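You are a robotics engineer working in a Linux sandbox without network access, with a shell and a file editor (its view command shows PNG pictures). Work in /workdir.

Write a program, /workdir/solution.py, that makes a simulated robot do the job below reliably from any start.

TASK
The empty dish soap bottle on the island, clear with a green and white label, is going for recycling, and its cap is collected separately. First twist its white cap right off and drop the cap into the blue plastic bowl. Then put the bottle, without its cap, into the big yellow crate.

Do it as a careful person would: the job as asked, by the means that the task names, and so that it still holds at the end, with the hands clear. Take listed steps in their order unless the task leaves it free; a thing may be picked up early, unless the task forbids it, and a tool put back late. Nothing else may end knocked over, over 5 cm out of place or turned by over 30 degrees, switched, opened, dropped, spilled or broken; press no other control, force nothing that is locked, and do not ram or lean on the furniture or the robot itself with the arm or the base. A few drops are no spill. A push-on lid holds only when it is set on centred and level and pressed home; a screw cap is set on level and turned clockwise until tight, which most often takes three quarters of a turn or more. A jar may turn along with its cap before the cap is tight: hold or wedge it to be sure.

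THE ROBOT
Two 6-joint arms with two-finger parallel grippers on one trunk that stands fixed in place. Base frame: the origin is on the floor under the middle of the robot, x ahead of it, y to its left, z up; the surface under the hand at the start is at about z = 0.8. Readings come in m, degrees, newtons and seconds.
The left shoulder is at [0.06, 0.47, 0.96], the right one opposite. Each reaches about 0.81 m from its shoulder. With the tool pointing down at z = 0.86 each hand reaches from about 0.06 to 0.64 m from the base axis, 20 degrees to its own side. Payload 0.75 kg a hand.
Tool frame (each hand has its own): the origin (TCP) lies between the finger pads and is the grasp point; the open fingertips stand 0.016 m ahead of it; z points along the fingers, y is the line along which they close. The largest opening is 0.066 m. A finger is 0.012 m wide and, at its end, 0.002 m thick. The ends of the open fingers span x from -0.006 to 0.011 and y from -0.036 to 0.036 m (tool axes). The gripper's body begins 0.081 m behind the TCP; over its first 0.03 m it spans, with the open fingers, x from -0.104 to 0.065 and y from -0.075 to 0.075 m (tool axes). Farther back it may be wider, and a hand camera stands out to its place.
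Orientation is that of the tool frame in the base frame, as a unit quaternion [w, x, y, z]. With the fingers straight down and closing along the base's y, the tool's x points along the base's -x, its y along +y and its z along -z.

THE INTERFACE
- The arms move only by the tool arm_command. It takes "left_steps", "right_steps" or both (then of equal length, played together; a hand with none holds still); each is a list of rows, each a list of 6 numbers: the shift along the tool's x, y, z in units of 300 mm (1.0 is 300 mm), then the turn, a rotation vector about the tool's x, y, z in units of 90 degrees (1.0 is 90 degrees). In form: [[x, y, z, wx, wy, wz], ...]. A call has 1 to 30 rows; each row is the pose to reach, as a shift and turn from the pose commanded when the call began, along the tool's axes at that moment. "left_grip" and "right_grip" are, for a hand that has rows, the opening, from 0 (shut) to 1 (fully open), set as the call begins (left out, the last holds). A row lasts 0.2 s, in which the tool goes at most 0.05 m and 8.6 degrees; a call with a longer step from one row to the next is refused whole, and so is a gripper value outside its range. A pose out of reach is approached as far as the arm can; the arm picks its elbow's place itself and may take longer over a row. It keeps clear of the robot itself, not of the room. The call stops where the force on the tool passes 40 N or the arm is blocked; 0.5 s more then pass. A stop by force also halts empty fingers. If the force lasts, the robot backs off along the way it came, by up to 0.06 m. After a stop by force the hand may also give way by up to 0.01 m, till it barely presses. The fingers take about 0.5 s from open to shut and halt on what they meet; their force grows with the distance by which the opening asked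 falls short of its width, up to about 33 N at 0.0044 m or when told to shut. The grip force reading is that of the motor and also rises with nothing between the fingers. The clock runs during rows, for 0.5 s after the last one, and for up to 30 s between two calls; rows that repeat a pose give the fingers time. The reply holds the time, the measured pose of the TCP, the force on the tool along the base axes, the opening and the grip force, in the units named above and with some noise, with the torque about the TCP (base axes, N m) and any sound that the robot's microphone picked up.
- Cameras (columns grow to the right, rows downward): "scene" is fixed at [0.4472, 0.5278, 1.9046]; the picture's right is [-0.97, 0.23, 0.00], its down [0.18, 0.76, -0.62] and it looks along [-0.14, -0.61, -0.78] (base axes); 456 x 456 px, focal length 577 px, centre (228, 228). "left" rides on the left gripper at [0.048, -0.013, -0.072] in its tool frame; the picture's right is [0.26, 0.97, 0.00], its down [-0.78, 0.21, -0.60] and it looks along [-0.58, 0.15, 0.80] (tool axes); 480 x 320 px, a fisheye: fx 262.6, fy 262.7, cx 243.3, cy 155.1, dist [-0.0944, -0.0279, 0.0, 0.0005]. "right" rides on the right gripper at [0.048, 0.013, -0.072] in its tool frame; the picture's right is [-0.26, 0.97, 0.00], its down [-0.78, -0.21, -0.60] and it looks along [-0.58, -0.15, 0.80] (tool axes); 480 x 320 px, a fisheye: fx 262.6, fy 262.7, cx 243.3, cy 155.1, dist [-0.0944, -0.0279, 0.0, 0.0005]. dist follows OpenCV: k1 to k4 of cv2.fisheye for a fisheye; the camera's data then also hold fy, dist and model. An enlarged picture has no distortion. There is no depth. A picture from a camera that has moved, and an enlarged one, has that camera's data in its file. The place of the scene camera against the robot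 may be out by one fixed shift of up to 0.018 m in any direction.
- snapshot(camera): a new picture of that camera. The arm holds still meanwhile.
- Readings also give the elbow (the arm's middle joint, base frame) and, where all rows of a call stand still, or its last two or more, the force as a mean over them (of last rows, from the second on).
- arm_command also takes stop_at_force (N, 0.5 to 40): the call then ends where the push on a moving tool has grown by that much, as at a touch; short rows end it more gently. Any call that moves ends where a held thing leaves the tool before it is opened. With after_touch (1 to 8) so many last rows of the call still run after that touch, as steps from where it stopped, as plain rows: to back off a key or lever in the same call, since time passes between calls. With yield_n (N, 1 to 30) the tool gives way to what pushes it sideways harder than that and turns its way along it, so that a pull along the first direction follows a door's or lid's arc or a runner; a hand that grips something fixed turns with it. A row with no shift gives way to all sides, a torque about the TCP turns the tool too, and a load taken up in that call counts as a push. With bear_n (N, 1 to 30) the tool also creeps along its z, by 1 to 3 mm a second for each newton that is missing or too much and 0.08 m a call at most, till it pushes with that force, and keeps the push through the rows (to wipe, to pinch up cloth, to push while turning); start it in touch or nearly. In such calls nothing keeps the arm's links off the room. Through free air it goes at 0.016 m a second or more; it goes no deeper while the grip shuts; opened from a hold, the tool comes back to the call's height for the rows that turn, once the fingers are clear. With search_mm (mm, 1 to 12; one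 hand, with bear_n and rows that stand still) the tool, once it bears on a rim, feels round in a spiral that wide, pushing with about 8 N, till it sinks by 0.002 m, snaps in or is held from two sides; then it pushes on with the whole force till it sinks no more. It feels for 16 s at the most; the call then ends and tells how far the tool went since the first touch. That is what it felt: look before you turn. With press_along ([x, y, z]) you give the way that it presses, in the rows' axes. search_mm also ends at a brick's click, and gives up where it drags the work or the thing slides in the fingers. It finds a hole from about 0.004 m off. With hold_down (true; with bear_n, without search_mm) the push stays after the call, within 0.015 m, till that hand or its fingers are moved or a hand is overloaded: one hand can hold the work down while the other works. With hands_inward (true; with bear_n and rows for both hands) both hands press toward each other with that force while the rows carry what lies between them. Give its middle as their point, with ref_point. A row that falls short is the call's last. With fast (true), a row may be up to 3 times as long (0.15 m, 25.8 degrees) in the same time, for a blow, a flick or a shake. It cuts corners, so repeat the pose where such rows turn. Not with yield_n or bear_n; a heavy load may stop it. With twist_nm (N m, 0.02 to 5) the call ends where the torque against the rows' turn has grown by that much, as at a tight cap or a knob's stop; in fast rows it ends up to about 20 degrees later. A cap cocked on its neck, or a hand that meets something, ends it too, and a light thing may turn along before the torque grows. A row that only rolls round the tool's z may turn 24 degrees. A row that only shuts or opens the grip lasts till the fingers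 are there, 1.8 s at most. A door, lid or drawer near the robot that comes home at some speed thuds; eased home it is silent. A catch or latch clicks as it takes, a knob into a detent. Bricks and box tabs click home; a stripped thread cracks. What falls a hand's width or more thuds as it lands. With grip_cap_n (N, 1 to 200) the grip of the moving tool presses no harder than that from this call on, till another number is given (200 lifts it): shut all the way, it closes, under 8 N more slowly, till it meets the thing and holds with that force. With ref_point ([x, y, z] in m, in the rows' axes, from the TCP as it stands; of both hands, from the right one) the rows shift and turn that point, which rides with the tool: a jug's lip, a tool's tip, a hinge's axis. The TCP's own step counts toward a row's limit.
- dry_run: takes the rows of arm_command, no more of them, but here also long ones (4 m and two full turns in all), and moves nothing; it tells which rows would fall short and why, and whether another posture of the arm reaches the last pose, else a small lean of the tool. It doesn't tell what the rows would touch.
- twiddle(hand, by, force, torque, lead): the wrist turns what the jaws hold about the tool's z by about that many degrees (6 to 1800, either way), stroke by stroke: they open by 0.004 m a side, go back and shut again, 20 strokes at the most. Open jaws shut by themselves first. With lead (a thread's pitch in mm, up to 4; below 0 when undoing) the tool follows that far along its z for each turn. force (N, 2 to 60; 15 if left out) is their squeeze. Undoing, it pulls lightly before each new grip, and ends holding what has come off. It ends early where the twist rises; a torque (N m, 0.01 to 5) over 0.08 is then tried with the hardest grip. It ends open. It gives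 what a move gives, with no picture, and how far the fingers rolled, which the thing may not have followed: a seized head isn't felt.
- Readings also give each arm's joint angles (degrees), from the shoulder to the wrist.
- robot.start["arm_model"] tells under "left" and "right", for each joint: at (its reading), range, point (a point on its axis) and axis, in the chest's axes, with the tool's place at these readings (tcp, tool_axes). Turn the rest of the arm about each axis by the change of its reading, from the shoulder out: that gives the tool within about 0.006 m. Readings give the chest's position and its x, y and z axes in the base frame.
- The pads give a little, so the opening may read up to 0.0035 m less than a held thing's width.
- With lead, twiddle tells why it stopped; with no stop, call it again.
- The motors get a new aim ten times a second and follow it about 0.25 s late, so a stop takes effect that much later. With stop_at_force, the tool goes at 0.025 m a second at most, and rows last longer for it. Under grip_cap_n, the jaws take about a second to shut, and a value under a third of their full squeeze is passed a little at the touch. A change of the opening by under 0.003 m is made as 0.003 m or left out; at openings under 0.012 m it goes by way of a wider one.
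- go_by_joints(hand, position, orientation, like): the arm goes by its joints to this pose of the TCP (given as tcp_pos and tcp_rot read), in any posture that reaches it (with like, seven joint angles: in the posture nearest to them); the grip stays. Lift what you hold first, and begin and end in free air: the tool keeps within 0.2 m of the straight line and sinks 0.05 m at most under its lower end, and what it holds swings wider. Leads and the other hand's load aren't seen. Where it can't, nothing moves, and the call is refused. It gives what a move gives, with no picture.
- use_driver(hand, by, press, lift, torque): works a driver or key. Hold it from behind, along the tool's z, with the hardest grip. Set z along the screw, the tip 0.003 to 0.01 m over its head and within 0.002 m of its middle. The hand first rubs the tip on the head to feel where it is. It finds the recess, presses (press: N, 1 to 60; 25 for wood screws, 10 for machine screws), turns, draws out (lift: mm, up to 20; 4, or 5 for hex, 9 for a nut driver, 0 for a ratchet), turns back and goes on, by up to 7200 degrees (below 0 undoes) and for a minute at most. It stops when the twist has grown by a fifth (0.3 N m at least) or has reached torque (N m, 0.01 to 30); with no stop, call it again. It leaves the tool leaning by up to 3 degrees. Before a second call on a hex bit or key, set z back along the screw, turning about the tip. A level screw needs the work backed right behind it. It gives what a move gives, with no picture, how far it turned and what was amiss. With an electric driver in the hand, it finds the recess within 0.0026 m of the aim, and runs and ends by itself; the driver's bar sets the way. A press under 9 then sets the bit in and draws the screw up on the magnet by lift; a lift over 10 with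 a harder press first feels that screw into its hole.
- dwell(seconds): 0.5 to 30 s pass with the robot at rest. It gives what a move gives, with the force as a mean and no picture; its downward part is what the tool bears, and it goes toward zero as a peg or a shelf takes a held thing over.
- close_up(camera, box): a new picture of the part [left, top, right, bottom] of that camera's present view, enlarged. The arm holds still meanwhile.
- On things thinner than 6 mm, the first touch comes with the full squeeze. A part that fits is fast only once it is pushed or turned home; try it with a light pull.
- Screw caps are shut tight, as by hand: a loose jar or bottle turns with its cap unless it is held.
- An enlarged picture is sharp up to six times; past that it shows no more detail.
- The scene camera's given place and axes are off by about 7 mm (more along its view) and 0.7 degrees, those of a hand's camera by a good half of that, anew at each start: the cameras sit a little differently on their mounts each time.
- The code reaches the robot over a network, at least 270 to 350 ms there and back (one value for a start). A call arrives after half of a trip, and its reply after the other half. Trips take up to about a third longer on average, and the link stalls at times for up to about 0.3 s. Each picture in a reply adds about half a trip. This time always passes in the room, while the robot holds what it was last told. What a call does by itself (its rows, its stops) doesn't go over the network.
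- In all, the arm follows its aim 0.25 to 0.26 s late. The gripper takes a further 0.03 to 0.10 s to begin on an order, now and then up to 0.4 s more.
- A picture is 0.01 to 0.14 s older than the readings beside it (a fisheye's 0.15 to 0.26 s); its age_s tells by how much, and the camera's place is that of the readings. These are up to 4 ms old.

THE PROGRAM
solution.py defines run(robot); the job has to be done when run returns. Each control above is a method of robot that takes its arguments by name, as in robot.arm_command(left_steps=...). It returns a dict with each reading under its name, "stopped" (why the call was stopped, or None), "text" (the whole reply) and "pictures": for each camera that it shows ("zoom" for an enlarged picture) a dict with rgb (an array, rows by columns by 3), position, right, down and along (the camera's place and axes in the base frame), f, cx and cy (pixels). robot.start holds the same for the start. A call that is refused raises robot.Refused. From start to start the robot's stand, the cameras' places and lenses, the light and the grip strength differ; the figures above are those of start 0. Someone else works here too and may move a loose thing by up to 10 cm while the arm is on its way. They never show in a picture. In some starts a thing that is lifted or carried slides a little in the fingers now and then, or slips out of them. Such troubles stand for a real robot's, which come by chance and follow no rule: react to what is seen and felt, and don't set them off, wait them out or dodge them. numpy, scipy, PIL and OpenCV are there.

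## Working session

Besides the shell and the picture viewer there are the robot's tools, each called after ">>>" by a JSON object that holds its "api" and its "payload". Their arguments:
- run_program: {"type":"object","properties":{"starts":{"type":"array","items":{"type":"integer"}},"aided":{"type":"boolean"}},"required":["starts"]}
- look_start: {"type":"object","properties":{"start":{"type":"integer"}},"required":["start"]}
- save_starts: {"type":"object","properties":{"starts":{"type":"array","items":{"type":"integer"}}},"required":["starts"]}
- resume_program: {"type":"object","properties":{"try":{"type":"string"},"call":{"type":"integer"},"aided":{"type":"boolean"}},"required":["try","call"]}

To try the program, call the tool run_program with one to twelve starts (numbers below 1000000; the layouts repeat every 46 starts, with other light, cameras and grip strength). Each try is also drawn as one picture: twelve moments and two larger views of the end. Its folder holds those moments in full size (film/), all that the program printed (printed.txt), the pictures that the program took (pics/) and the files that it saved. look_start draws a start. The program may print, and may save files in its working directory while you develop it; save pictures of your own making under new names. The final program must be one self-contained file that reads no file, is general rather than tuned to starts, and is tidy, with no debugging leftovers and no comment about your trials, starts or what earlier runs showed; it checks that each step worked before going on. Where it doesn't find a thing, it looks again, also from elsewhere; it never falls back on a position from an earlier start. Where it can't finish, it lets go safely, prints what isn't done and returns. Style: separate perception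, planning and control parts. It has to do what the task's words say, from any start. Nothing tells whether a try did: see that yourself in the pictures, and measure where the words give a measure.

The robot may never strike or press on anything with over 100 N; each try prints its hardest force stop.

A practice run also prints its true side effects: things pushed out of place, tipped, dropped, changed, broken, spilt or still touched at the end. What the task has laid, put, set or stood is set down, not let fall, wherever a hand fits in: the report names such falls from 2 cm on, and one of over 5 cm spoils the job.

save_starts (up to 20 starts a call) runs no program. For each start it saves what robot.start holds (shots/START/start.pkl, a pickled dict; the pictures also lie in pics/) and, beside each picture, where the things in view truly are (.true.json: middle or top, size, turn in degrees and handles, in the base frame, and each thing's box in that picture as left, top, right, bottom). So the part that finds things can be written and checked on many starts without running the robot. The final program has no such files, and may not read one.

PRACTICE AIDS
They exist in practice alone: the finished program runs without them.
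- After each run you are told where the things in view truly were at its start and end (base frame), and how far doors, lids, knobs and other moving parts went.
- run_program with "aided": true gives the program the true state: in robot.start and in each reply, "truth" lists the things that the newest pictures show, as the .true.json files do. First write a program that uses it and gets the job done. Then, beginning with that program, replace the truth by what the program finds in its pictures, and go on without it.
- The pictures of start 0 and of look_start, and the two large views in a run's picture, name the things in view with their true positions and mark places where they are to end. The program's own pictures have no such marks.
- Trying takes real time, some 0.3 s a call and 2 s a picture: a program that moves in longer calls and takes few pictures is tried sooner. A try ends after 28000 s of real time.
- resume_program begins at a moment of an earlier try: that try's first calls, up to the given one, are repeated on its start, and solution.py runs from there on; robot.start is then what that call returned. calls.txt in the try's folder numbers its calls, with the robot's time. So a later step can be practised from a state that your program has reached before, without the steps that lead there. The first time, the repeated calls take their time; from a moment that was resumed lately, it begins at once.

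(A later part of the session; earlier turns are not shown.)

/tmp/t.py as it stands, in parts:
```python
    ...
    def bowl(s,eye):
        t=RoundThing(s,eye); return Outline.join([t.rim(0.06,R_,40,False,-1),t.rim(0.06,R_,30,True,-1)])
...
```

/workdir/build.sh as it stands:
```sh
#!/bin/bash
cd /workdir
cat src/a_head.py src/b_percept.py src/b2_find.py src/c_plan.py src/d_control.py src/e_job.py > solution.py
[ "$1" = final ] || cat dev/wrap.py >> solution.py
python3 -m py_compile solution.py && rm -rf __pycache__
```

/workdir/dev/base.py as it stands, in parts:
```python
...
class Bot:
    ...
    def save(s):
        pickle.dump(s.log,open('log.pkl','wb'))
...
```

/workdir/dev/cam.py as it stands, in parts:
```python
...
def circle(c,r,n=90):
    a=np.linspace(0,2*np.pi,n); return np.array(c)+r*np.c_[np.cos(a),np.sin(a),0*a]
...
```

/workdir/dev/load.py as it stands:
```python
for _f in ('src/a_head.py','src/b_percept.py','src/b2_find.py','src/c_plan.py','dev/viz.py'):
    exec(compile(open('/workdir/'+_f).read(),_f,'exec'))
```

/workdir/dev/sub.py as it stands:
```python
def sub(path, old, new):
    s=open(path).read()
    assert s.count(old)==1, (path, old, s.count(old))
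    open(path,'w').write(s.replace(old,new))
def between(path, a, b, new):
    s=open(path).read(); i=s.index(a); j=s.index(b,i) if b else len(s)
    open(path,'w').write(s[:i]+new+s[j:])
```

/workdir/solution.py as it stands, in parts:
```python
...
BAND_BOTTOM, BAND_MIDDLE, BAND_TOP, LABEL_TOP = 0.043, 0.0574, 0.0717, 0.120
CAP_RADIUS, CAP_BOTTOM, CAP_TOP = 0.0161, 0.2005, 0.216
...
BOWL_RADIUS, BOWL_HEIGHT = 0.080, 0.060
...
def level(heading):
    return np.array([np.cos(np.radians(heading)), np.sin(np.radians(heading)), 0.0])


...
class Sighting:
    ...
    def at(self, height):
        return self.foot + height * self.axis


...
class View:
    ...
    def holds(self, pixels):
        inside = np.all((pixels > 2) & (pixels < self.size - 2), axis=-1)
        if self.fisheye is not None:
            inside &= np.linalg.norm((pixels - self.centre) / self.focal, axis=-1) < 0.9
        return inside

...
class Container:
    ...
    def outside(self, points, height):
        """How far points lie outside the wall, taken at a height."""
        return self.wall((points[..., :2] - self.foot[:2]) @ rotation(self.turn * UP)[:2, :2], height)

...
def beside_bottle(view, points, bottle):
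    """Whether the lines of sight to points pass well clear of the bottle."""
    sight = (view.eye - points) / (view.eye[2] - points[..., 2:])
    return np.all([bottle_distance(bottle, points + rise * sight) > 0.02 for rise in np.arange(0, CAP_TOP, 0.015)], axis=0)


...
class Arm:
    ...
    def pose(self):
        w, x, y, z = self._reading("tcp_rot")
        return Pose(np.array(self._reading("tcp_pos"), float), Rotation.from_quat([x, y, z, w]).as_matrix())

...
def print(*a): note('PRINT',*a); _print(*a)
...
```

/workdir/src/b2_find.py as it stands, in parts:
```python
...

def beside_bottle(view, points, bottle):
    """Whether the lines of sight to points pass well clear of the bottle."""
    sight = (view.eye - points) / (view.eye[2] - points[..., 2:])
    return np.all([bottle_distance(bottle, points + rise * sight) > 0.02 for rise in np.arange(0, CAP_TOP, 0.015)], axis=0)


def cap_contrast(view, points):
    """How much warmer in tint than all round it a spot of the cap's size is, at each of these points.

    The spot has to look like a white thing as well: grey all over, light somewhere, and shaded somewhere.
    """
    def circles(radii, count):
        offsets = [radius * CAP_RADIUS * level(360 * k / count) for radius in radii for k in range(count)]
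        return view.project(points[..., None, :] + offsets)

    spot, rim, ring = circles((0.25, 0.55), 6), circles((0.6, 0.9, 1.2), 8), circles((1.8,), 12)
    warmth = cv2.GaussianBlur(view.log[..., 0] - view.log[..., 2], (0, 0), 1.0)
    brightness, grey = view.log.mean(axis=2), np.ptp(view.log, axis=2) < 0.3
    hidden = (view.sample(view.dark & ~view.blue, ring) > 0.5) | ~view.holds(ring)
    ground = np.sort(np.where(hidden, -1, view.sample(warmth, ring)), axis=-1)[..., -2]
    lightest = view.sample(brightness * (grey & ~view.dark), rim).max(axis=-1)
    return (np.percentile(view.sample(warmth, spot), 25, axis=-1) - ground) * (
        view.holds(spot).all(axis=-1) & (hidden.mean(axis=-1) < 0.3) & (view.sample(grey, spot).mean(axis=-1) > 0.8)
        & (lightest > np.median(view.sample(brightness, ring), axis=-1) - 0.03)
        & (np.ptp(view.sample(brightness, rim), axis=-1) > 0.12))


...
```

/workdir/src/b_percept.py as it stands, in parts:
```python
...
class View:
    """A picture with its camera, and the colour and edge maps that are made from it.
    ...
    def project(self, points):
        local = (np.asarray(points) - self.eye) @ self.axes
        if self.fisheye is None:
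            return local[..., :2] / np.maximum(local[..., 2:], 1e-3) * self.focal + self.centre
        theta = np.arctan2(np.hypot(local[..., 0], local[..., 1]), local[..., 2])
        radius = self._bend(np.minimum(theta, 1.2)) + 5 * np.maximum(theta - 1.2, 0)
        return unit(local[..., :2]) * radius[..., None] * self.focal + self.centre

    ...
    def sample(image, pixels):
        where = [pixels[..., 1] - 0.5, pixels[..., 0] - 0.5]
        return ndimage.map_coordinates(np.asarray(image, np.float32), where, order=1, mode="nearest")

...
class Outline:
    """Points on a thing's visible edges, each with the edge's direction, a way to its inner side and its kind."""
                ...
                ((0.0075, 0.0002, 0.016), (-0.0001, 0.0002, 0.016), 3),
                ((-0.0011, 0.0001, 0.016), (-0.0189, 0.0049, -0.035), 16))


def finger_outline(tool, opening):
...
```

```bash
cd /workdir && cat src/e_job.py; cat dev/wrap.py
```

```text
# ------------------------------------------------------------------------------------------------- the job

BODY_WIDTHS, BOTTLE_WIDTHS = (0.045, 0.062), (0.015, 0.062)
CAP_WIDTHS, LOOSE_CAP_WIDTHS = (0.026, 0.036), (0.010, 0.037)
STROKE, THREAD_LEAD = 160.0, 0.004        # how far the wrist rolls to either side; the cap's rise in a turn
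BODY_SLIDE, FULL_SLIDE = 0.032, 0.075     # how far the bottle slides in the fingers to its cone, and to its lip
ATTEMPTS = 5


class GiveUp(Exception):
    """The job cannot go on."""


class Job:
    """The job's steps. Each begins with a look at how things stand, so it can be begun again after a setback."""

    def __init__(self, robot):
        link = Link(robot)
        self.scene = SceneCamera(link)
        self.left, self.right = Arm(link, "left"), Arm(link, "right")
        self.bottle = self.bowl = self.crate = None   # where each was last seen
        self.cap_turned = False
        self.cap_arm = None                           # the arm that took the freed cap
        self.bottle_grasp = None                      # where the right hand took the bottle that it carries

    # Looking for things

    def views(self):
        """Ever more thorough looks: the fixed camera's, the same with the arms out of its way, then the hands'."""
        yield self.scene.look()
        self.right.park()
        self.left.park()
        yield self.scene.look()
        for arm in (self.right, self.left):
            views = []
            for pose in vantages(arm.side):
                arm.move(pose)
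                views.append(arm.look())
            arm.park()
            yield from views

    def search(self, find, name):
        for view in self.views():
            if found := find(view):
                return found
        raise GiveUp(f"the {name} is nowhere to be seen")

    def resight_bottle(self, arm, shape, pivot):
        """The bottle as a hand's camera shows it from near."""
        if not (seen := refind_bottle(arm.look(), self.bottle, shape, pivot)):
            raise Setback(f"the {arm.side} hand doesn't see the bottle where it should be")
        self.bottle = rested(seen)
        return seen

    # Twisting the cap off

    def remove_cap(self):
        if self.cap_in_hand():
            return
        self.bowl, self.crate = self.search(find_bowl, "bowl"), self.search(find_crate, "crate")
        self.bottle = self.search(find_bottle, "bottle")
        if self.cap_turned and not self.bottle.capped:
            return
        if not self.bottle.upright:
            raise GiveUp("the bottle lies on its side")
        seen = self.face_bottle()
        if workroom(self.bottle.foot) < 0:
            self.bring_within_reach()
            seen = self.face_bottle()
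        held = self.hold_bottle(seen)
        self.grasp_cap()
        self.unscrew(held)
        self.left.release()
        self.left.park()

    def face_bottle(self):
        """Brings the left hand before the bottle and returns the bottle as that hand sees it."""
        foot = self.bottle.foot
        self.left.move(standing_off("left", foot, 0.22, 0.33, 65), standing_off("left", foot, 0.18, 0.23, 48))
        return self.resight_bottle(self.left, capped_bottle, HOLD_GRIP)

    def bring_within_reach(self):
        """Stands the bottle where both hands reach it."""
        self.left.park()
        self.pick_up_bottle(capped_bottle)
        self.carry_bottle(work_place(self.bowl, self.crate), self.bottle_grasp.point[2] + 0.04)
        self.set_bottle_down(TABLE_Z)
        self.right.park()

    def hold_bottle(self, seen):
        """Takes the bottle's body in the left hand and returns the bottle as that hand sees it."""
        left, track = self.left, partial(follow, shape=capped_bottle, pivot=HOLD_GRIP)
        left.swing_to(holding_grasp(seen).backed(0.12))
        if not (seen := track(left.look(), seen, spread=0.008, lean=2.5)):
            raise Setback("the bottle isn't where it was")
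        seen = left.home_in(seen, track, holding_grasp, (0.075, 0.04), (0.008, 0.003, 0.005))
        left.take(BODY_WIDTHS, "bottle")
        self.bottle = rested(seen)
        return seen

    def grasp_cap(self):
        right, track = self.right, partial(follow, shape=capped_bottle, pivot=CAP_TOP)
        right.move(drawn_in("right", standing_off("right", self.bottle.at(CAP_GRIP), 0.04, 0.08, 90)))
        seen = self.resight_bottle(right, capped_bottle, CAP_TOP)
        right.home_in(seen, track, cap_grasp, (0.04,), (0.003, 0.004, 0.0035))
        right.take(CAP_WIDTHS, "cap")

    def unscrew(self, held):
        """Turns the cap anticlockwise, stroke by stroke, until it lifts off, and takes it clear of the bottle."""
        right = self.right
        turned_before, self.cap_turned = self.cap_turned, True
        right.roll(-STROKE, THREAD_LEAD * STROKE / 360)
        strokes = 0
        while not ((strokes or turned_before) and self.cap_lifts(held)):
            if (strokes := strokes + 1) > 4:
                raise Setback("the cap doesn't come off")
            right.grip(0.66)
            right.roll(2 * STROKE, pace=23)
            right.take(CAP_WIDTHS, "cap")
            right.roll(-2 * STROKE, THREAD_LEAD * 2 * STROKE / 360)
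        self.cap_arm = right
        right.move(right.pose.backed(0.02), step=0.007)
        right.move(standing_off("right", right.pose.point, 0.04, 0.025, 90).rolled(-STROKE), step=0.02)
        right.roll(STROKE, pace=20)

    def cap_lifts(self, held):
        """Pulls the cap lightly and tells whether it rose without the bottle; if not, the hand goes back."""
        def heights():
            label = follow(self.left.look(), held, label_outline, LABEL_TOP)
            return np.array([self.right.pose.point[2], self.left.pose.point[2], label.at(LABEL_TOP)[2] if label else np.nan])

        start, before = self.right.pose, heights()
        self.right.move(start.backed(0.012), step=0.004)
        cap_rise, hand_rise, label_rise = heights() - before
        if cap_rise - (hand_rise if np.isnan(label_rise) else label_rise) > 0.005:
            return True
        self.right.move(start, step=0.004)
        return False

    # Dropping the cap into the bowl

    def cap_in_hand(self):
        return self.cap_arm is not None and within(self.cap_arm.opening, LOOSE_CAP_WIDTHS)

    def bin_cap(self):
        self.bowl = self.search(find_bowl, "bowl")
        if not self.cap_in_hand():
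            self.bottle = self.search(find_bottle, "bottle")
            cap = self.search(self.find_fallen_cap, "cap")
            if self.bowl.contains(cap.foot):
                return
            self.pick_up_cap(cap)
        arm = self.cap_arm
        self.bring_over_bowl(arm)
        self.cap_arm = None
        arm.grip(1)
        arm.move(lifted(arm.side, arm.pose), over_bowl(arm.side, self.bowl))
        if not find_cap_in_bowl(arm.look()):
            raise Setback("the cap isn't to be seen in the bowl")
        if arm is self.left:
            arm.park()
        else:
            arm.move(raised(arm.side, arm.pose))

    def bring_over_bowl(self, arm):
        """Carries the cap to just over the bowl's middle, following the bowl with the hand's camera."""
        side, above = arm.side, over_bowl(arm.side, self.bowl)
        arm.move(raised(side, arm.pose), raised(side, above), above)
        aim = None
        for _ in range(4):
            arm.check_hold(LOOSE_CAP_WIDTHS, "cap")
            view = arm.look()
            view.hide(arm.pose.backed(-0.008).point, 0.022)
            if not (seen := find_bowl(view)):
                raise Setback("the bowl isn't where it was")
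            if aim and np.linalg.norm(seen.foot - self.bowl.foot) < 0.03:
                return
            self.bowl = seen
            aim = roomiest(side, drop_poses(side, seen), [partial(bottle_distance, self.bottle)],
                           lambda end: [arm.pose, lifted(side, end), end])
            if not aim:
                raise GiveUp("the hand doesn't get over the bowl")
            arm.move(lifted(side, aim))
            arm.ease_to(aim)
        raise Setback("the hand didn't come to rest over the bowl")

    def find_fallen_cap(self, view):
        """The cap in the bowl, or else on the free strip of the table along which the job's things stand."""
        def allowed(points):
            return (np.abs(points[..., 0] - self.crate.foot[0] - 0.02) < 0.13) & beside_bottle(view, points, self.bottle)

        foot = self.bottle.foot
        return find_cap_in_bowl(view) or find_loose_cap(view.closer(foot, 0.3), foot, 0.4, allowed)

    def pick_up_cap(self, cap):
        """Takes the cap off the table with the nearer hand that has room for it."""
        def track(view, last):
            return find_loose_cap(view, last.foot, 0.05)

        obstacles = [self.bowl.distance, self.crate.distance, partial(bottle_distance, self.bottle)]
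        for arm in sorted((self.left, self.right), key=lambda arm: spread_of(arm.side, cap.foot)):
            if pose := roomiest(arm.side, loose_cap_grasps(arm.side, cap), obstacles, partial(descent, arm.side)):
                break
        else:
            raise GiveUp("neither hand gets at the cap")
        (self.left if arm is self.right else self.right).park()
        arm.move(raised(arm.side, arm.pose), descent(arm.side, pose)[0])
        arm.home_in(cap, track, riding(pose.shifted(0.025 * UP), cap), (0.075, 0.03), (0.005, 0.008, 0.01))
        arm.lower_to(pose.point[2] + 0.012, pose.point[2] - 0.002)
        arm.take(LOOSE_CAP_WIDTHS, "cap")
        self.cap_arm = arm
        arm.move(lifted(arm.side, arm.pose), step=0.015)

    # Putting the bottle into the crate

    def crate_bottle(self):
        right = self.right
        self.bottle, self.crate = self.search(find_bottle, "bottle"), self.search(find_crate, "crate")
        if not self.crate.contains(self.bottle.at(MIDDLE)):
            self.pick_up_bottle(open_bottle)
            height = TABLE_Z + CRATE_HEIGHT + hang(self.bottle, self.bottle_grasp) + FULL_SLIDE
            self.carry_bottle(self.crate.foot, height)
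            seen = find_crate(self.scene.look())
            if seen and np.linalg.norm(seen.foot - self.crate.foot) > 0.04:
                self.crate = seen
                right.move(carried("right", self.bottle_grasp, seen.foot, height))
            self.set_bottle_down(TABLE_Z + CRATE_FLOOR)
            right.move(raised("right", right.pose), over_bottle(self.bottle))
            self.resight_bottle(right, open_bottle, MIDDLE)
            if not self.crate.contains(self.bottle.at(MIDDLE)):
                raise Setback("the bottle isn't in the crate")
        right.park()

    def pick_up_bottle(self, shape):
        """Takes the bottle's body in the right hand."""
        right = self.right
        right.move(over_bottle(self.bottle))
        seen = self.resight_bottle(right, shape, LABEL_TOP)
        if seen.upright:
            grasp, shape = carrying_grasp, upper_bottle
        elif pose := roomiest("right", lying_grasps(self.bottle), [self.bowl.distance, self.crate.distance],
                              partial(descent, "right")):
            grasp = riding(pose, self.bottle)
            right.move(descent("right", pose)[0])
        else:
            raise GiveUp("the hand has no room to take the bottle")
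        track = partial(follow, shape=shape, pivot=LABEL_TOP)
        seen = right.home_in(seen, track, grasp, (0.08, 0.04), (0.005, 0.003, 0.005))
        pose = right.pose
        right.take(BODY_WIDTHS, "bottle")
        self.bottle, self.bottle_grasp = seen, pose

    def carry_bottle(self, place, height):
        """Lifts the bottle until the TCP is at a height, and takes it over a place."""
        right, grasp = self.right, self.bottle_grasp
        right.move(right.pose.shifted(0.04 * UP), step=0.01)
        for stop in (right.pose.point, place):
            right.check_hold(BOTTLE_WIDTHS, "bottle")
            right.move(carried("right", grasp, stop, height))

    def set_bottle_down(self, floor):
        """Lowers the bottle by feel onto a floor right below it, lets go and backs off."""
        right, grasp = self.right, self.bottle_grasp
        standing = floor + hang(self.bottle, grasp)
        right.move(carried("right", grasp, right.pose.point, standing + FULL_SLIDE))
        right.check_hold(BOTTLE_WIDTHS, "bottle")
        right.lower_to(standing + (BODY_SLIDE if within(right.opening, BODY_WIDTHS) else FULL_SLIDE), standing - 0.004)
        self.bottle, self.bottle_grasp = rested(moved_with(self.bottle, grasp, right.pose)), None
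        right.release()

    # Setbacks

    def insist(self, step):
        for _ in range(ATTEMPTS):
            try:
                return step()
            except Setback as setback:
                print(f"Setback: {setback}.")
                self.clear_hands()
        raise GiveUp("there were too many setbacks")

    def clear_hands(self):
        """Puts a carried bottle back, lets go of all but a freed cap, and parks both arms."""
        if self.bottle_grasp:
            with suppress(Setback):
                self.carry_bottle(self.bottle_grasp.point, self.right.pose.point[2])
                self.set_bottle_down(TABLE_Z)
            self.bottle_grasp = None
        for arm in (self.right, self.left):
            if not (arm is self.cap_arm and self.cap_in_hand()):
                with suppress(Setback):
                    arm.release()
            with suppress(Setback):
                arm.park()

    def let_go(self):
        """Lays a cap that is still held down where the bowl was last seen, and clears the hands."""
        if self.cap_in_hand():
            arm = self.cap_arm
            with suppress(Setback):
                arm.park()
                above = over_bowl(arm.side, self.bowl)
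                arm.move(raised(arm.side, above), above)
                arm.lower_to(TABLE_Z + 0.045, TABLE_Z + 0.025)
        self.cap_arm = None
        self.clear_hands()


def run(robot):
    job = Job(robot)
    steps = {"twisting the cap off": job.remove_cap,
             "dropping the cap into the bowl": job.bin_cap,
             "putting the bottle into the crate": job.crate_bottle}
    undone = list(steps)
    for name, step in steps.items():
        try:
            job.insist(step)
            undone.remove(name)
        except GiveUp as reason:
            print(f"Gave up {name}, because {reason}.")
            job.let_go()
            if step == job.remove_cap:
                break
    print(f"Not done: {', '.join(undone)}." if undone else "The cap is in the bowl and the bottle is in the crate.")

# dev-only recording
import pickle, traceback, time
np.set_printoptions(suppress=True,linewidth=200,precision=4)
_LOG=[]; _NOTES=[]
def note(*a):
    if len(a)==3 and a[0]=='     T' and not a[2]: return
    _NOTES.append(f"[{sum(1 for e in _LOG if e[0]!='fit')}] "+' '.join(str(x) for x in a))
class _Rec:
    def __init__(s,r):
        s._r=r; s.start=r.start; s.Refused=r.Refused
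        if 'left' not in s.start.get('pictures',{}) or 'right' not in s.start['pictures']:
            s.start=dict(s.start,pictures={c:r.snapshot(camera=c)['pictures'][c] for c in ('left','right')})
    def __getattr__(s,n):
        def f(**k):
            try: o=getattr(s._r,n)(**k)
            except Exception as e:
                note(n,'REFUSED',e); raise
            _LOG.append((n,k,o))
            if 'left_tcp_pos' in o:
                for h in ('left','right'):
                    if h+'_steps' in k or k.get('hand')==h:
                        head=o['text'].split('t: ')[0].strip().replace('\n',' ')
                        extra=[l for l in o['text'].split('\n') if not l.startswith(('t:','left_','right_','chest','left joints','right joints'))]
                        note(n[:4],h[0],f"t={o['t']}",'n',len(k.get(h+'_steps',[])),{a:b for a,b in k.items() if not a.endswith('steps') and a not in ('hand','position','orientation','like')} or '',o[h+'_tcp_pos'],'F',o[h+'_wrist_force'],'Mz',o[h+'_moment'][2],'w',o[h+'_gripper_width'],o[h+'_grip_force'],'q',[round(v) for i,v in enumerate(o[h+'_joint angles']) if i!=2],(o['stopped'] or '')[:150],' | '.join(l for l in extra if not l.startswith(('stopped','stops so far')))[:200])
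            if 'truth' in o and n in ('snapshot','close_up'):
                note('     T',k.get('camera'),'; '.join(f"{t['name'].split()[-1]} {t['centre']} {t.get('tilt')}" for t in o['truth'] if any(w in t['name'] for w in ('soap','blue','bowl','crate')) and _changed(t)))
            return o
        return f
_SEEN={}
def _changed(t):
    old=_SEEN.get(t['name']); new=np.r_[t['centre'],(t.get('tilt') or 0)/1000]
    if old is None or np.abs(old-new).max()>0.0015: _SEEN[t['name']]=new; return True
    return False
_best=Aligner.best
def _b(self,*a,**k):
    s=_best(self,*a,**k); v=self.view
    nm=getattr(self.shape,'__name__','shape')
    note('   fit',nm,'at',s.at(self.pivot),'moved',np.round((s.at(self.pivot)-self.guess.at(self.pivot))*1000,1),'axis',np.round(np.degrees(s.axis[:2]),1),f'sup {s.support:.2f}',('tool '+str(np.round(v.tool.local(s.at(self.pivot))*1000,1))) if hasattr(v,'tool') else '')
    _LOG.append(('fit',dict(shape=nm,guess=(self.guess.foot,self.guess.axis),pivot=self.pivot,spread=self.spread,lean=self.lean,eye=v.eye,call=[i for i,e in enumerate(_LOG) if e[0]!='fit' and any(p['rgb'] is v.rgb for p in e[2].get('pictures',{}).values())]),dict(foot=s.foot,axis=s.axis,support=s.support,px=v.project(Outline.join(self.shape(RoundThing(s,v.eye,(v.eye-s.foot)@s.axis))).points))))
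    return s
Aligner.best=_b
_look=Arm.look
def _l(self):
    v=_look(self); ax=v.axes@self.mount.axes.T; v.tool=Pose(v.eye-ax@(self.mount.point+self.camera_offset),ax); return v
Arm.look=_l
def _noting(name):
    f=globals()[name]
    def g(*a,**k):
        r=f(*a,**k); note('   '+name,None if r is None else (r.foot[:2],round(getattr(r,'turn',0)),getattr(r,'axis',''),getattr(r,'capped',''))); return r
    globals()[name]=g
for _n in ('find_bowl','find_crate','find_loose_cap','find_bottle'): _noting(_n)
_print=print
def print(*a): note('PRINT',*a); _print(*a)
_run=run
def run(robot):
    try: _run(_Rec(robot))
    finally:
        pickle.dump((robot.start,_LOG),open('log.pkl','wb')); open('notes.txt','w').write('\n'.join(_NOTES)+'\n')
```

```bash
cd /workdir && cat > /tmp/ed.py <<'EOF'
exec(open('dev/sub.py').read())
sub('src/e_job.py','''            return (np.abs(points[..., 0] - self.crate.foot[0] - 0.02) < 0.13) & beside_bottle(view, points, self.bottle)
''','''            on_strip = np.abs(points[..., 0] - self.crate.foot[0] - 0.02) < 0.13
            return on_strip & (self.bowl.outside(points, BOWL_HEIGHT) > 0) & beside_bottle(view, points, self.bottle)
''')
EOF
python3 /tmp/ed.py && ./build.sh final && awk 'length>120{print FILENAME": "FNR": "length}' solution.py; python3 -m pyflakes solution.py 2>&1 | head; python3 - <<'EOF'
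import re,ast
src=open('/workdir/solution.py').read()
t=ast.parse(src)
names=set()
for n in ast.walk(t):
    if isinstance(n,(ast.FunctionDef,ast.ClassDef)): names.add(n.name)
for n in t.body:
    if isinstance(n,ast.Assign):
        for x in ast.walk(n.targets[0]):
            if isinstance(x,ast.Name): names.add(x.id)
    if isinstance(n,(ast.Import,ast.ImportFrom)):
        for a in n.names: names.add(a.asname or a.name)
for nm in sorted(names):
    if len(re.findall(r'\b'+nm+r'\b',src))<2: print('unused',nm)
EOF
cat dev/inject.py; ls; ls runs 2>/dev/null | tail -5
```

```text
solution.py: 221: 121
solution.py: 404: 122
solution.py: 425: 124
solution.py: 444: 126
solution.py: 634: 123
solution.py: 1181: 125
python3.13: No module named pyflakes
unused run
# inject.py START:MODE ... : dev build with troubles put in on purpose
import sys,pickle,subprocess
subprocess.run('./build.sh',shell=True,check=True)
M={}
for a in sys.argv[1:]:
    st,m=a.split(':'); p=pickle.load(open(f'shots/{st}/start.pkl','rb'))['pictures']['scene']
    M[tuple(round(float(x),3) for x in p['position'])]=m
open('solution.py','a').write(f'\n_MODES={M!r}\n'+open('dev/x_inject.py').read())
build.sh
dev
pics
runs
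shots
solution.py
src
src_v1
src_v2
start0
summ.py
020_start28
021_start28
021_start30
021_start31
021_start32
```

```bash
cd /workdir && for n in 221 404 425 444 634 1181; do sed -n ${n}p solution.py; done; cat dev/ev7.py; cat dev/x_inject.py
```

```text
        return Outline(*(np.concatenate([getattr(p, k) for p in parts]) for k in ("points", "along", "inward", "kinds")))
                change = np.linalg.solve(slopes.T @ (slopes * firm[:, None]) + np.eye(5), slopes.T @ (firm * offsets) - x)
        start, end, core = ((np.array(p) + [0, opening / 2, 0]) * [1, side, 1] for p in (start, end, (0.002, 0.006, -0.01)))
    offset = trials[np.mean(view.sample(soft, tried - 3 * normals) - view.sample(soft, tried + 3 * normals), axis=1).argmax()]
    return np.all([bottle_distance(bottle, points + rise * sight) > 0.02 for rise in np.arange(0, CAP_TOP, 0.015)], axis=0)
            return np.array([self.right.pose.point[2], self.left.pose.point[2], label.at(LABEL_TOP)[2] if label else np.nan])
exec(open('/workdir/dev/load.py').read())
from multiprocessing import Pool
def one(d):
    s,L=pickle.load(open(f'runs/{d}/log.pkl','rb')); C=[e for e in L if e[0]!='fit']; out=[]
    cap=bot=None; W=K=None
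    for i,(n,k,o) in enumerate([(0,{},s)]+C):
        for t in o.get('truth',[]):
            if t['name'].endswith('bottle cap'): cap=np.array(t['centre'])
            if t['name'].endswith('soap bottle'): bot=np.array(t['centre'])
        for c,p in o.get('pictures',{}).items():
            if i<40 or abs(bot[2]-.906)>.003 or c=='zoom': continue
            v=View(p)
            if c=='scene':
                W=find_bowl(v) or W; K=find_crate(v) or K; B=[b for b in standing_guesses(v) if b.foot[0]<.45]; B=B[0] if B else Sighting(at_height(bot,.8),UP)
            if not (W and K) or (c!='scene' and v.eye[2]<1.12): continue
            ob=[partial(bottle_distance,B),W.distance,K.distance]
            span=np.linspace(-.4,.4,200); pts=np.stack(np.meshgrid(B.foot[0]+span,B.foot[1]+span,[.81]),axis=-1)[:,:,0]
            pts=pts[(pts[...,0]>K.foot[0]-.11)&(pts[...,0]<K.foot[0]+.15)]
            con=cap_contrast(v,pts)*beside_bottle(v,pts,B); near=np.linalg.norm(pts-cap,axis=-1)<(.05 if cap[2]<.83 else 0)
            f=con*~near
            out.append((d,i,c[0],float((con*near).max()) if near.any() else -1,float(f.max()),np.round(pts[f.argmax()][:2],2).tolist()))
    return out
R=sum(Pool(2).map(one,[f'016_start{k}' for k in (18,20,22,24,27,29)]+['018_start19','019_start19','019_start23','019_start26','017_start9','020_start19','020_start23']),[])
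last=None
for r in R:
    if r[3]>=0:
        print(('\n'+r[0] if r[0]!=last else ''),f'{r[2]}{r[3]:.3f}',end=''); last=r[0]
print('\nfalse',len(R),[(r[0],r[1],r[2],round(r[4],3),r[5]) for r in sorted(R,key=lambda r:-r[4])[:10]])
def _once(obj,name,wrapper,nth=1):
    f=getattr(obj,name) if not isinstance(obj,dict) else obj[name]; n=[0]
    def g(*a,**k):
        n[0]+=1
        return wrapper(f,*a,**k) if n[0]==nth else f(*a,**k)
    setattr(obj,name,g) if not isinstance(obj,dict) else obj.__setitem__(name,g)
def _slip(arm):
    note('INJECTED slip'); arm.grip(1); arm.grip(0)
_run0=_run
def _run(robot):
    key=tuple(round(float(x),3) for x in robot.start['pictures']['scene']['position'])
    G=globals()
    for mode in _MODES.get(key,'').split('+'):
        m,*v=mode.split(','); v=[float(x) for x in v]
        if m=='bslip':      # lift by v0, shift y by v1, tilt by v2, drop
            def w(f,self,place,height,v=v):
                R=self.right; R.move(R.pose.shifted(0.04*UP),step=0.01)
                p=carried('right',self.bottle_grasp,R.pose.point+[0,v[1],0],self.bottle_grasp.point[2]+v[0])
                R.move(Pose(p.point,rotation(v[2]*level(v[3] if len(v)>3 else 0))@p.axes)); _slip(R)
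                return f(self,place,height)
            _once(Job,'carry_bottle',w)
        if m=='cslip':      # drop the cap from low over the table at an offset from the bottle
            def w(f,self,arm,v=v):
                p=aimed('right',self.bottle.foot+[v[0],v[1],v[2]],v[3])
                arm.move(raised('right',arm.pose),raised('right',p),p); note('INJECTED slip'); arm.grip(1); arm.move(raised('right',p)); arm.grip(0)
                return f(self,arm)
            _once(Job,'bring_over_bowl',w)
        if m in ('bottle','bowl','crate'):   # the nth scene sighting is out by v
            def w(f,view,v=v):
                r=f(view); note('INJECTED shift'); return r and replace(r,foot=r.foot+[v[1],v[2],0])
            _once(G,'find_'+m,w,int(v[0]))
        if m=='peek':
            def w(f,self,held):
                self.scene.look().closer(self.bottle.at(0.2),0.16); return f(self,held)
            _once(Job,'unscrew',w)
        if m=='reach':
            _once(G,'workroom',lambda f,p:-1)
        if m=='blind':      # the scene camera finds nothing of a kind in its first n looks
            f0=G['find_'+['bottle','bowl','crate'][int(v[0])]]; n=[0]
            def g(view,f0=f0,n=n,v=v):
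                n[0]+=1
                return None if n[0]<=v[1] else f0(view)
            G['find_'+['bottle','bowl','crate'][int(v[0])]]=g
    _run0(robot)
```

```bash
cd /workdir && cat > /tmp/ed.py <<'EOF'
exec(open('dev/sub.py').read())
between('src/b2_find.py','def beside_bottle','def cap_contrast','''def in_plain_view(view, points, obstacles):
    """Whether the lines of sight to points pass well clear of obstacles, each of which gives its distance."""
    sight = (view.eye - points) / (view.eye[2] - points[..., 2:])
    return np.all([distance(points + rise * sight) > 0.02
                   for distance in obstacles for rise in np.arange(0, CAP_TOP, 0.015)], axis=0)


''')
sub('src/e_job.py','''            return on_strip & (self.bowl.outside(points, BOWL_HEIGHT) > 0) & beside_bottle(view, points, self.bottle)
''','''            return on_strip & in_plain_view(view, points, [self.bowl.distance, partial(bottle_distance, self.bottle)])
''')
sub('src/b_percept.py','''        return Outline(*(np.concatenate([getattr(p, k) for p in parts]) for k in ("points", "along", "inward", "kinds")))
''','''        return Outline(*map(np.concatenate, zip(*((p.points, p.along, p.inward, p.kinds) for p in parts))))
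''')
sub('src/b_percept.py','''                change = np.linalg.solve(slopes.T @ (slopes * firm[:, None]) + np.eye(5), slopes.T @ (firm * offsets) - x)
''','''                stiffness = slopes.T @ (slopes * firm[:, None]) + np.eye(5)
                change = np.linalg.solve(stiffness, slopes.T @ (firm * offsets) - x)
''')
sub('src/b_percept.py','''        start, end, core = ((np.array(p) + [0, opening / 2, 0]) * [1, side, 1] for p in (start, end, (0.002, 0.006, -0.01)))
''','''        start, end, core = (np.array([start, end, FINGER_CORE]) + [0, opening / 2, 0]) * [1, side, 1]
''')
sub('src/b_percept.py','''                ((-0.0011, 0.0001, 0.016), (-0.0189, 0.0049, -0.035), 16))
''','''                ((-0.0011, 0.0001, 0.016), (-0.0189, 0.0049, -0.035), 16))
FINGER_CORE = (0.002, 0.006, -0.010)
''')
sub('src/b_percept.py','''    offset = trials[np.mean(view.sample(soft, tried - 3 * normals) - view.sample(soft, tried + 3 * normals), axis=1).argmax()]
''','''    darkening = view.sample(soft, tried - 3 * normals) - view.sample(soft, tried + 3 * normals)
    offset = trials[darkening.mean(axis=1).argmax()]
''')
sub('src/e_job.py','''            return np.array([self.right.pose.point[2], self.left.pose.point[2], label.at(LABEL_TOP)[2] if label else np.nan])
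''','''            label_z = label.at(LABEL_TOP)[2] if label else np.nan
            return np.array([self.right.pose.point[2], self.left.pose.point[2], label_z])
''')
sub('dev/ev7.py','beside_bottle(v,pts,B)','in_plain_view(v,pts,ob[:2])')
EOF
python3 /tmp/ed.py && ./build.sh final && awk 'length>120{print FILENAME": "FNR": "length}' solution.py; grep -n "def cap_contrast\|def in_plain" src/b2_find.py; cat dev/load.py; time python3 dev/ev7.py
```

```text
176:def in_plain_view(view, points, obstacles):
183:def cap_contrast(view, points):
for _f in ('src/a_head.py','src/b_percept.py','src/b2_find.py','src/c_plan.py','dev/viz.py'):
    exec(compile(open('/workdir/'+_f).read(),_f,'exec'))

016_start18 s-0.000 r-0.000 r-0.000 r-0.000
016_start20 s0.050 r0.000 r0.051 r-0.000
016_start22 s-0.000 r0.000 r0.002 r-0.000
016_start29 s0.002 r-0.000 r0.074 r0.075
018_start19 s0.014 s0.019 s0.010 s0.012 s0.005 r-0.000
019_start19 s0.000 s0.002 s0.001 s0.003 r0.000 r-0.000 r-0.000 l-0.000 l-0.000 l-0.000 s0.004 s0.001 r-0.000
019_start23 s0.036 s0.039 s0.039 s0.036 r0.039 r0.031 r-0.000 l0.032 l-0.000 l0.034 s0.037 s0.038 r-0.000
019_start26 s-0.000 s-0.000 r-0.000
017_start9 s0.000 s0.000 r-0.000
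020_start19 s0.036 s0.039 s0.038 s0.053 r0.000 r-0.000 r-0.000 l-0.000 l-0.000 l-0.000 s0.040 s0.036 r-0.000
020_start23 s-0.000 s-0.000 s-0.000 s-0.000 r0.000 r0.000 r-0.000 s-0.000 s-0.000 r-0.000
false 102 [('016_start29', 50, 'r', 0.074, [0.32, 0.06]), ('020_start23', 64, 's', 0.058, [0.54, -0.03]), ('020_start23', 57, 's', 0.057, [0.54, -0.03]), ('020_start23', 59, 's', 0.054, [0.54, -0.03]), ('020_start23', 56, 's', 0.053, [0.54, -0.02]), ('020_start23', 79, 'l', 0.049, [0.54, -0.01]), ('016_start20', 56, 'r', 0.042, [0.45, -0.23]), ('016_start18', 54, 'r', 0.03, [0.46, -0.21]), ('016_start24', 54, 'r', 0.03, [0.45, -0.21]), ('020_start19', 73, 'r', 0.029, [0.46, -0.19])]
real	0m24.257s
user	0m44.957s
sys	0m1.018s
```

```bash
cd /workdir && cat > dev/ev11.py <<'EOF'
exec(open('/workdir/dev/load.py').read())
from PIL import Image
cases=[('016_start29', 50, 'right', [0.32, 0.06]), ('020_start23', 64, 'scene', [0.54, -0.03]), ('020_start23', 79, 'left', [0.54, -0.01]), ('016_start20', 56, 'right', [0.45, -0.23]), ('016_start18', 54, 'right',[0.46, -0.21]), ('020_start19', 73, 'right',[0.46, -0.19])]
ims=[]
for d,i,c,xy in cases:
    s,L=pickle.load(open(f'runs/{d}/log.pkl','rb')); C=[(0,{},s)]+[e for e in L if e[0]!='fit']
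    v=View(C[i][2]['pictures'][c]); u=v.project(np.array([*xy,.81]))
    im=np.ascontiguousarray(v.rgb.copy()); cv2.circle(im,tuple(int(a) for a in u),22,(255,0,0),1)
    im=cv2.resize(im,(480,320)) if im.shape[0]!=320 else im
    ims.append(im)
    print(d,[t['centre'] for t in C[i][2].get('truth',[]) if 'cap' in t['name'] and 'bottle' in t['name']])
Image.fromarray(np.vstack([np.hstack(ims[:3]),np.hstack(ims[3:])])).save('pics/a.png')
EOF
python3 dev/ev11.py
```

```text
016_start29 []
020_start23 []
020_start23 []
016_start20 []
016_start18 []
020_start19 []
```

View /workdir/pics/a.png

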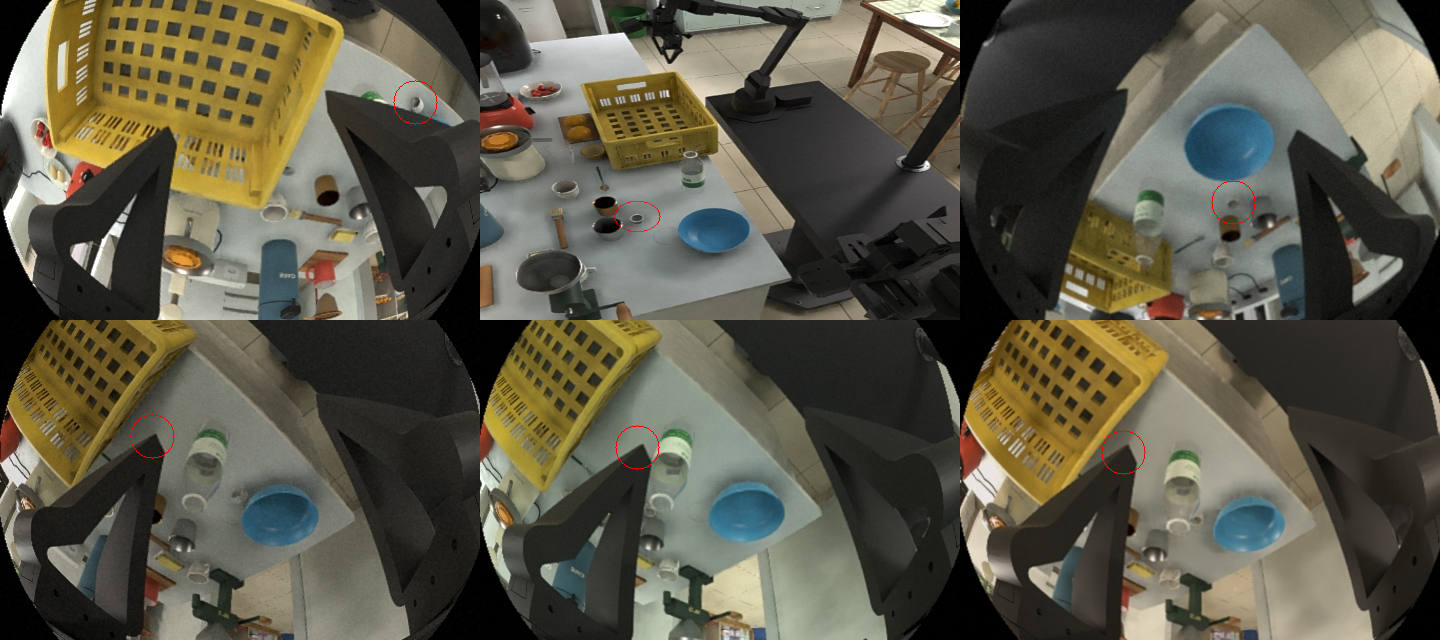

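```bash
cd /workdir && python3 dev/ev9.py | tail -8; cat > /tmp/ed.py <<'EOF'
exec(open('dev/sub.py').read())
between('src/b2_find.py','def cap_contrast','def find_loose_cap','''def cap_contrast(view, points):
    """How much warmer in tint than all round it a spot of the cap's size is, at each of these points.

    The spot has to look like a white thing as well: grey all over, light somewhere, and shaded somewhere. It may
    not lie on a finger, which is a dark shape that reaches in from the picture's edge.
    """
    def circles(radii, count):
        offsets = [radius * CAP_RADIUS * level(360 * k / count) for radius in radii for k in range(count)]
        return view.project(points[..., None, :] + offsets)

    spot, rim, ring = circles((0.25, 0.55), 6), circles((0.6, 0.9, 1.2), 8), circles((1.8,), 12)
    warmth = cv2.GaussianBlur(view.log[..., 0] - view.log[..., 2], (0, 0), 1.0)
    brightness, grey = view.log.mean(axis=2), np.ptp(view.log, axis=2) < 0.3
    fingers = ~ndimage.binary_fill_holes(view.blue | ~view.dark)
    hidden = (view.sample(view.dark & ~view.blue, ring) > 0.5) | ~view.holds(ring)
    ground = np.sort(np.where(hidden, -1, view.sample(warmth, ring)), axis=-1)[..., -2]
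    lightest = view.sample(brightness * (grey & ~view.dark), rim).max(axis=-1)
    in_view = np.all(view.holds(spot) & (view.sample(fingers, spot) < 0.5), axis=-1) & (hidden.mean(axis=-1) < 0.3)
    white = ((view.sample(grey, spot).mean(axis=-1) > 0.8) & (np.ptp(view.sample(brightness, rim), axis=-1) > 0.12)
             & (lightest > np.median(view.sample(brightness, ring), axis=-1) - 0.03))
    return (np.percentile(view.sample(warmth, spot), 25, axis=-1) - ground) * (in_view & white)


''')
EOF
python3 /tmp/ed.py && ./build.sh final && awk 'length>120{print FILENAME": "FNR": "length}' solution.py; python3 dev/ev7.py;  python3 dev/ev9.py | tail -8
```

```text
scene true 101 [0.   0.   0.51 0.61 0.78] radius [0.013 0.019 0.03 ]
   false 224 [('s/010_start1', 1, 0.22, 0.053, -0.17), ('s/013_start1', 1, 0.22, 0.053, -0.17), ('s/010_start1', 101, 0.22, 0.053, -0.14), ('s/013_start1', 46, 0.22, 0.053, -0.16), ('s/013_start5', 39, 0.21, 0.05, -0.14)]
zoom true 7 [0.   0.   0.17 0.74 0.8 ] radius [0.014 0.015 0.016]
   false 34 [('/019_start19', 63, 0.4, 0.051, -0.14), ('/018_start19', 62, 0.39, 0.051, -0.14), ('/020_start19', 61, 0.39, 0.051, -0.14), ('/020_start19', 66, 0.38, 0.051, -0.14), ('/019_start19', 67, 0.37, 0.051, -0.14)]
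right true 209 [0.   0.   0.45 0.68 0.84] radius [0.03  0.045 0.052]
   false 88 [('/018_start19', 67, 0.58, 0.016, 0.17), ('/020_start19', 99, 0.38, 0.052, 0.18), ('/018_start19', 76, 0.32, 0.051, 0.17), ('/018_start21', 18, 0.25, 0.04, 0.01), ('/019_start19', 99, 0.21, 0.052, 0.15)]
left true 12 [0.57 0.63 0.7  0.73 0.77] radius [0.025 0.028 0.029]
   false 27 [('/020_start23', 77, 0.12, 0.046, 0.13), ('/019_start23', 79, 0.11, 0.052, 0.13), ('/019_start19', 76, -0.0, 0.113, 0.09), ('/019_start19', 78, -0.0, 0.113, 0.11), ('/019_start19', 80, -0.0, 0.113, 0.11)]

016_start18 s-0.000 r-0.000 r-0.000 r-0.000
016_start20 s0.050 r0.000 r0.051 r-0.000
016_start22 s-0.000 r0.000 r0.002 r-0.000
016_start29 s0.002 r-0.000 r0.074 r0.075
018_start19 s0.014 s0.019 s0.010 s0.012 s0.005 r-0.000
019_start19 s0.000 s0.002 s0.001 s0.003 r0.000 r-0.000 r-0.000 l-0.000 l-0.000 l-0.000 s0.004 s0.001 r-0.000
019_start23 s0.036 s0.039 s0.039 s0.036 r0.039 r0.031 r-0.000 l0.032 l-0.000 l0.034 s0.037 s0.038 r-0.000
019_start26 s-0.000 s-0.000 r-0.000
017_start9 s0.000 s0.000 r-0.000
020_start19 s0.036 s0.039 s0.038 s0.053 r0.000 r-0.000 r-0.000 l-0.000 l-0.000 l-0.000 s0.040 s0.036 r-0.000
020_start23 s-0.000 s-0.000 s-0.000 s-0.000 r0.000 r0.000 r-0.000 s-0.000 s-0.000 r-0.000
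false 102 [('016_start29', 50, 'r', 0.074, [0.32, 0.06]), ('020_start23', 64, 's', 0.058, [0.54, -0.03]), ('020_start23', 57, 's', 0.057, [0.54, -0.03]), ('020_start23', 59, 's', 0.054, [0.54, -0.03]), ('020_start23', 56, 's', 0.053, [0.54, -0.02]), ('020_start23', 79, 'l', 0.049, [0.54, -0.01]), ('020_start19', 80, 'l', 0.028, [0.57, -0.12]), ('019_start19', 80, 'l', 0.026, [0.57, -0.13]), ('016_start29', 54, 'r', 0.019, [0.56, -0.17]), ('016_start29', 48, 's', 0.017, [0.3, 0.01])]
scene true 101 [0.   0.   0.51 0.61 0.78] radius [0.013 0.019 0.03 ]
   false 224 [('s/010_start1', 1, 0.22, 0.053, -0.17), ('s/013_start1', 1, 0.22, 0.053, -0.17), ('s/010_start1', 101, 0.22, 0.053, -0.14), ('s/013_start1', 46, 0.22, 0.053, -0.16), ('s/013_start5', 39, 0.21, 0.05, -0.14)]
zoom true 7 [0.   0.   0.17 0.74 0.8 ] radius [0.014 0.015 0.016]
   false 34 [('/019_start19', 63, 0.4, 0.051, -0.14), ('/018_start19', 62, 0.39, 0.051, -0.14), ('/020_start19', 61, 0.39, 0.051, -0.14), ('/020_start19', 66, 0.38, 0.051, -0.14), ('/019_start19', 67, 0.37, 0.051, -0.14)]
right true 209 [0.   0.   0.43 0.67 0.84] radius [0.03  0.045 0.052]
   false 88 [('/021_start28', 48, 0.01, 0.052, 0.21), ('s/010_start0', 53, -0.0, 0.113, 0.1), ('s/010_start0', 55, -0.0, 0.113, 0.09), ('/014_start10', 18, -0.0, 0.113, 0.09), ('/014_start11', 18, -0.0, 0.113, -0.0)]
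left true 12 [0.57 0.63 0.7  0.73 0.77] radius [0.025 0.028 0.029]
   false 27 [('/019_start19', 76, -0.0, 0.113, 0.09), ('/019_start19', 78, -0.0, 0.113, 0.11), ('/019_start19', 80, -0.0, 0.113, 0.11), ('/019_start23', 77, -0.0, 0.113, -0.16), ('/019_start23', 79, -0.0, 0.113, -0.05)]
```

```bash
cd /workdir && ./build.sh
```

```text
(no output)
```

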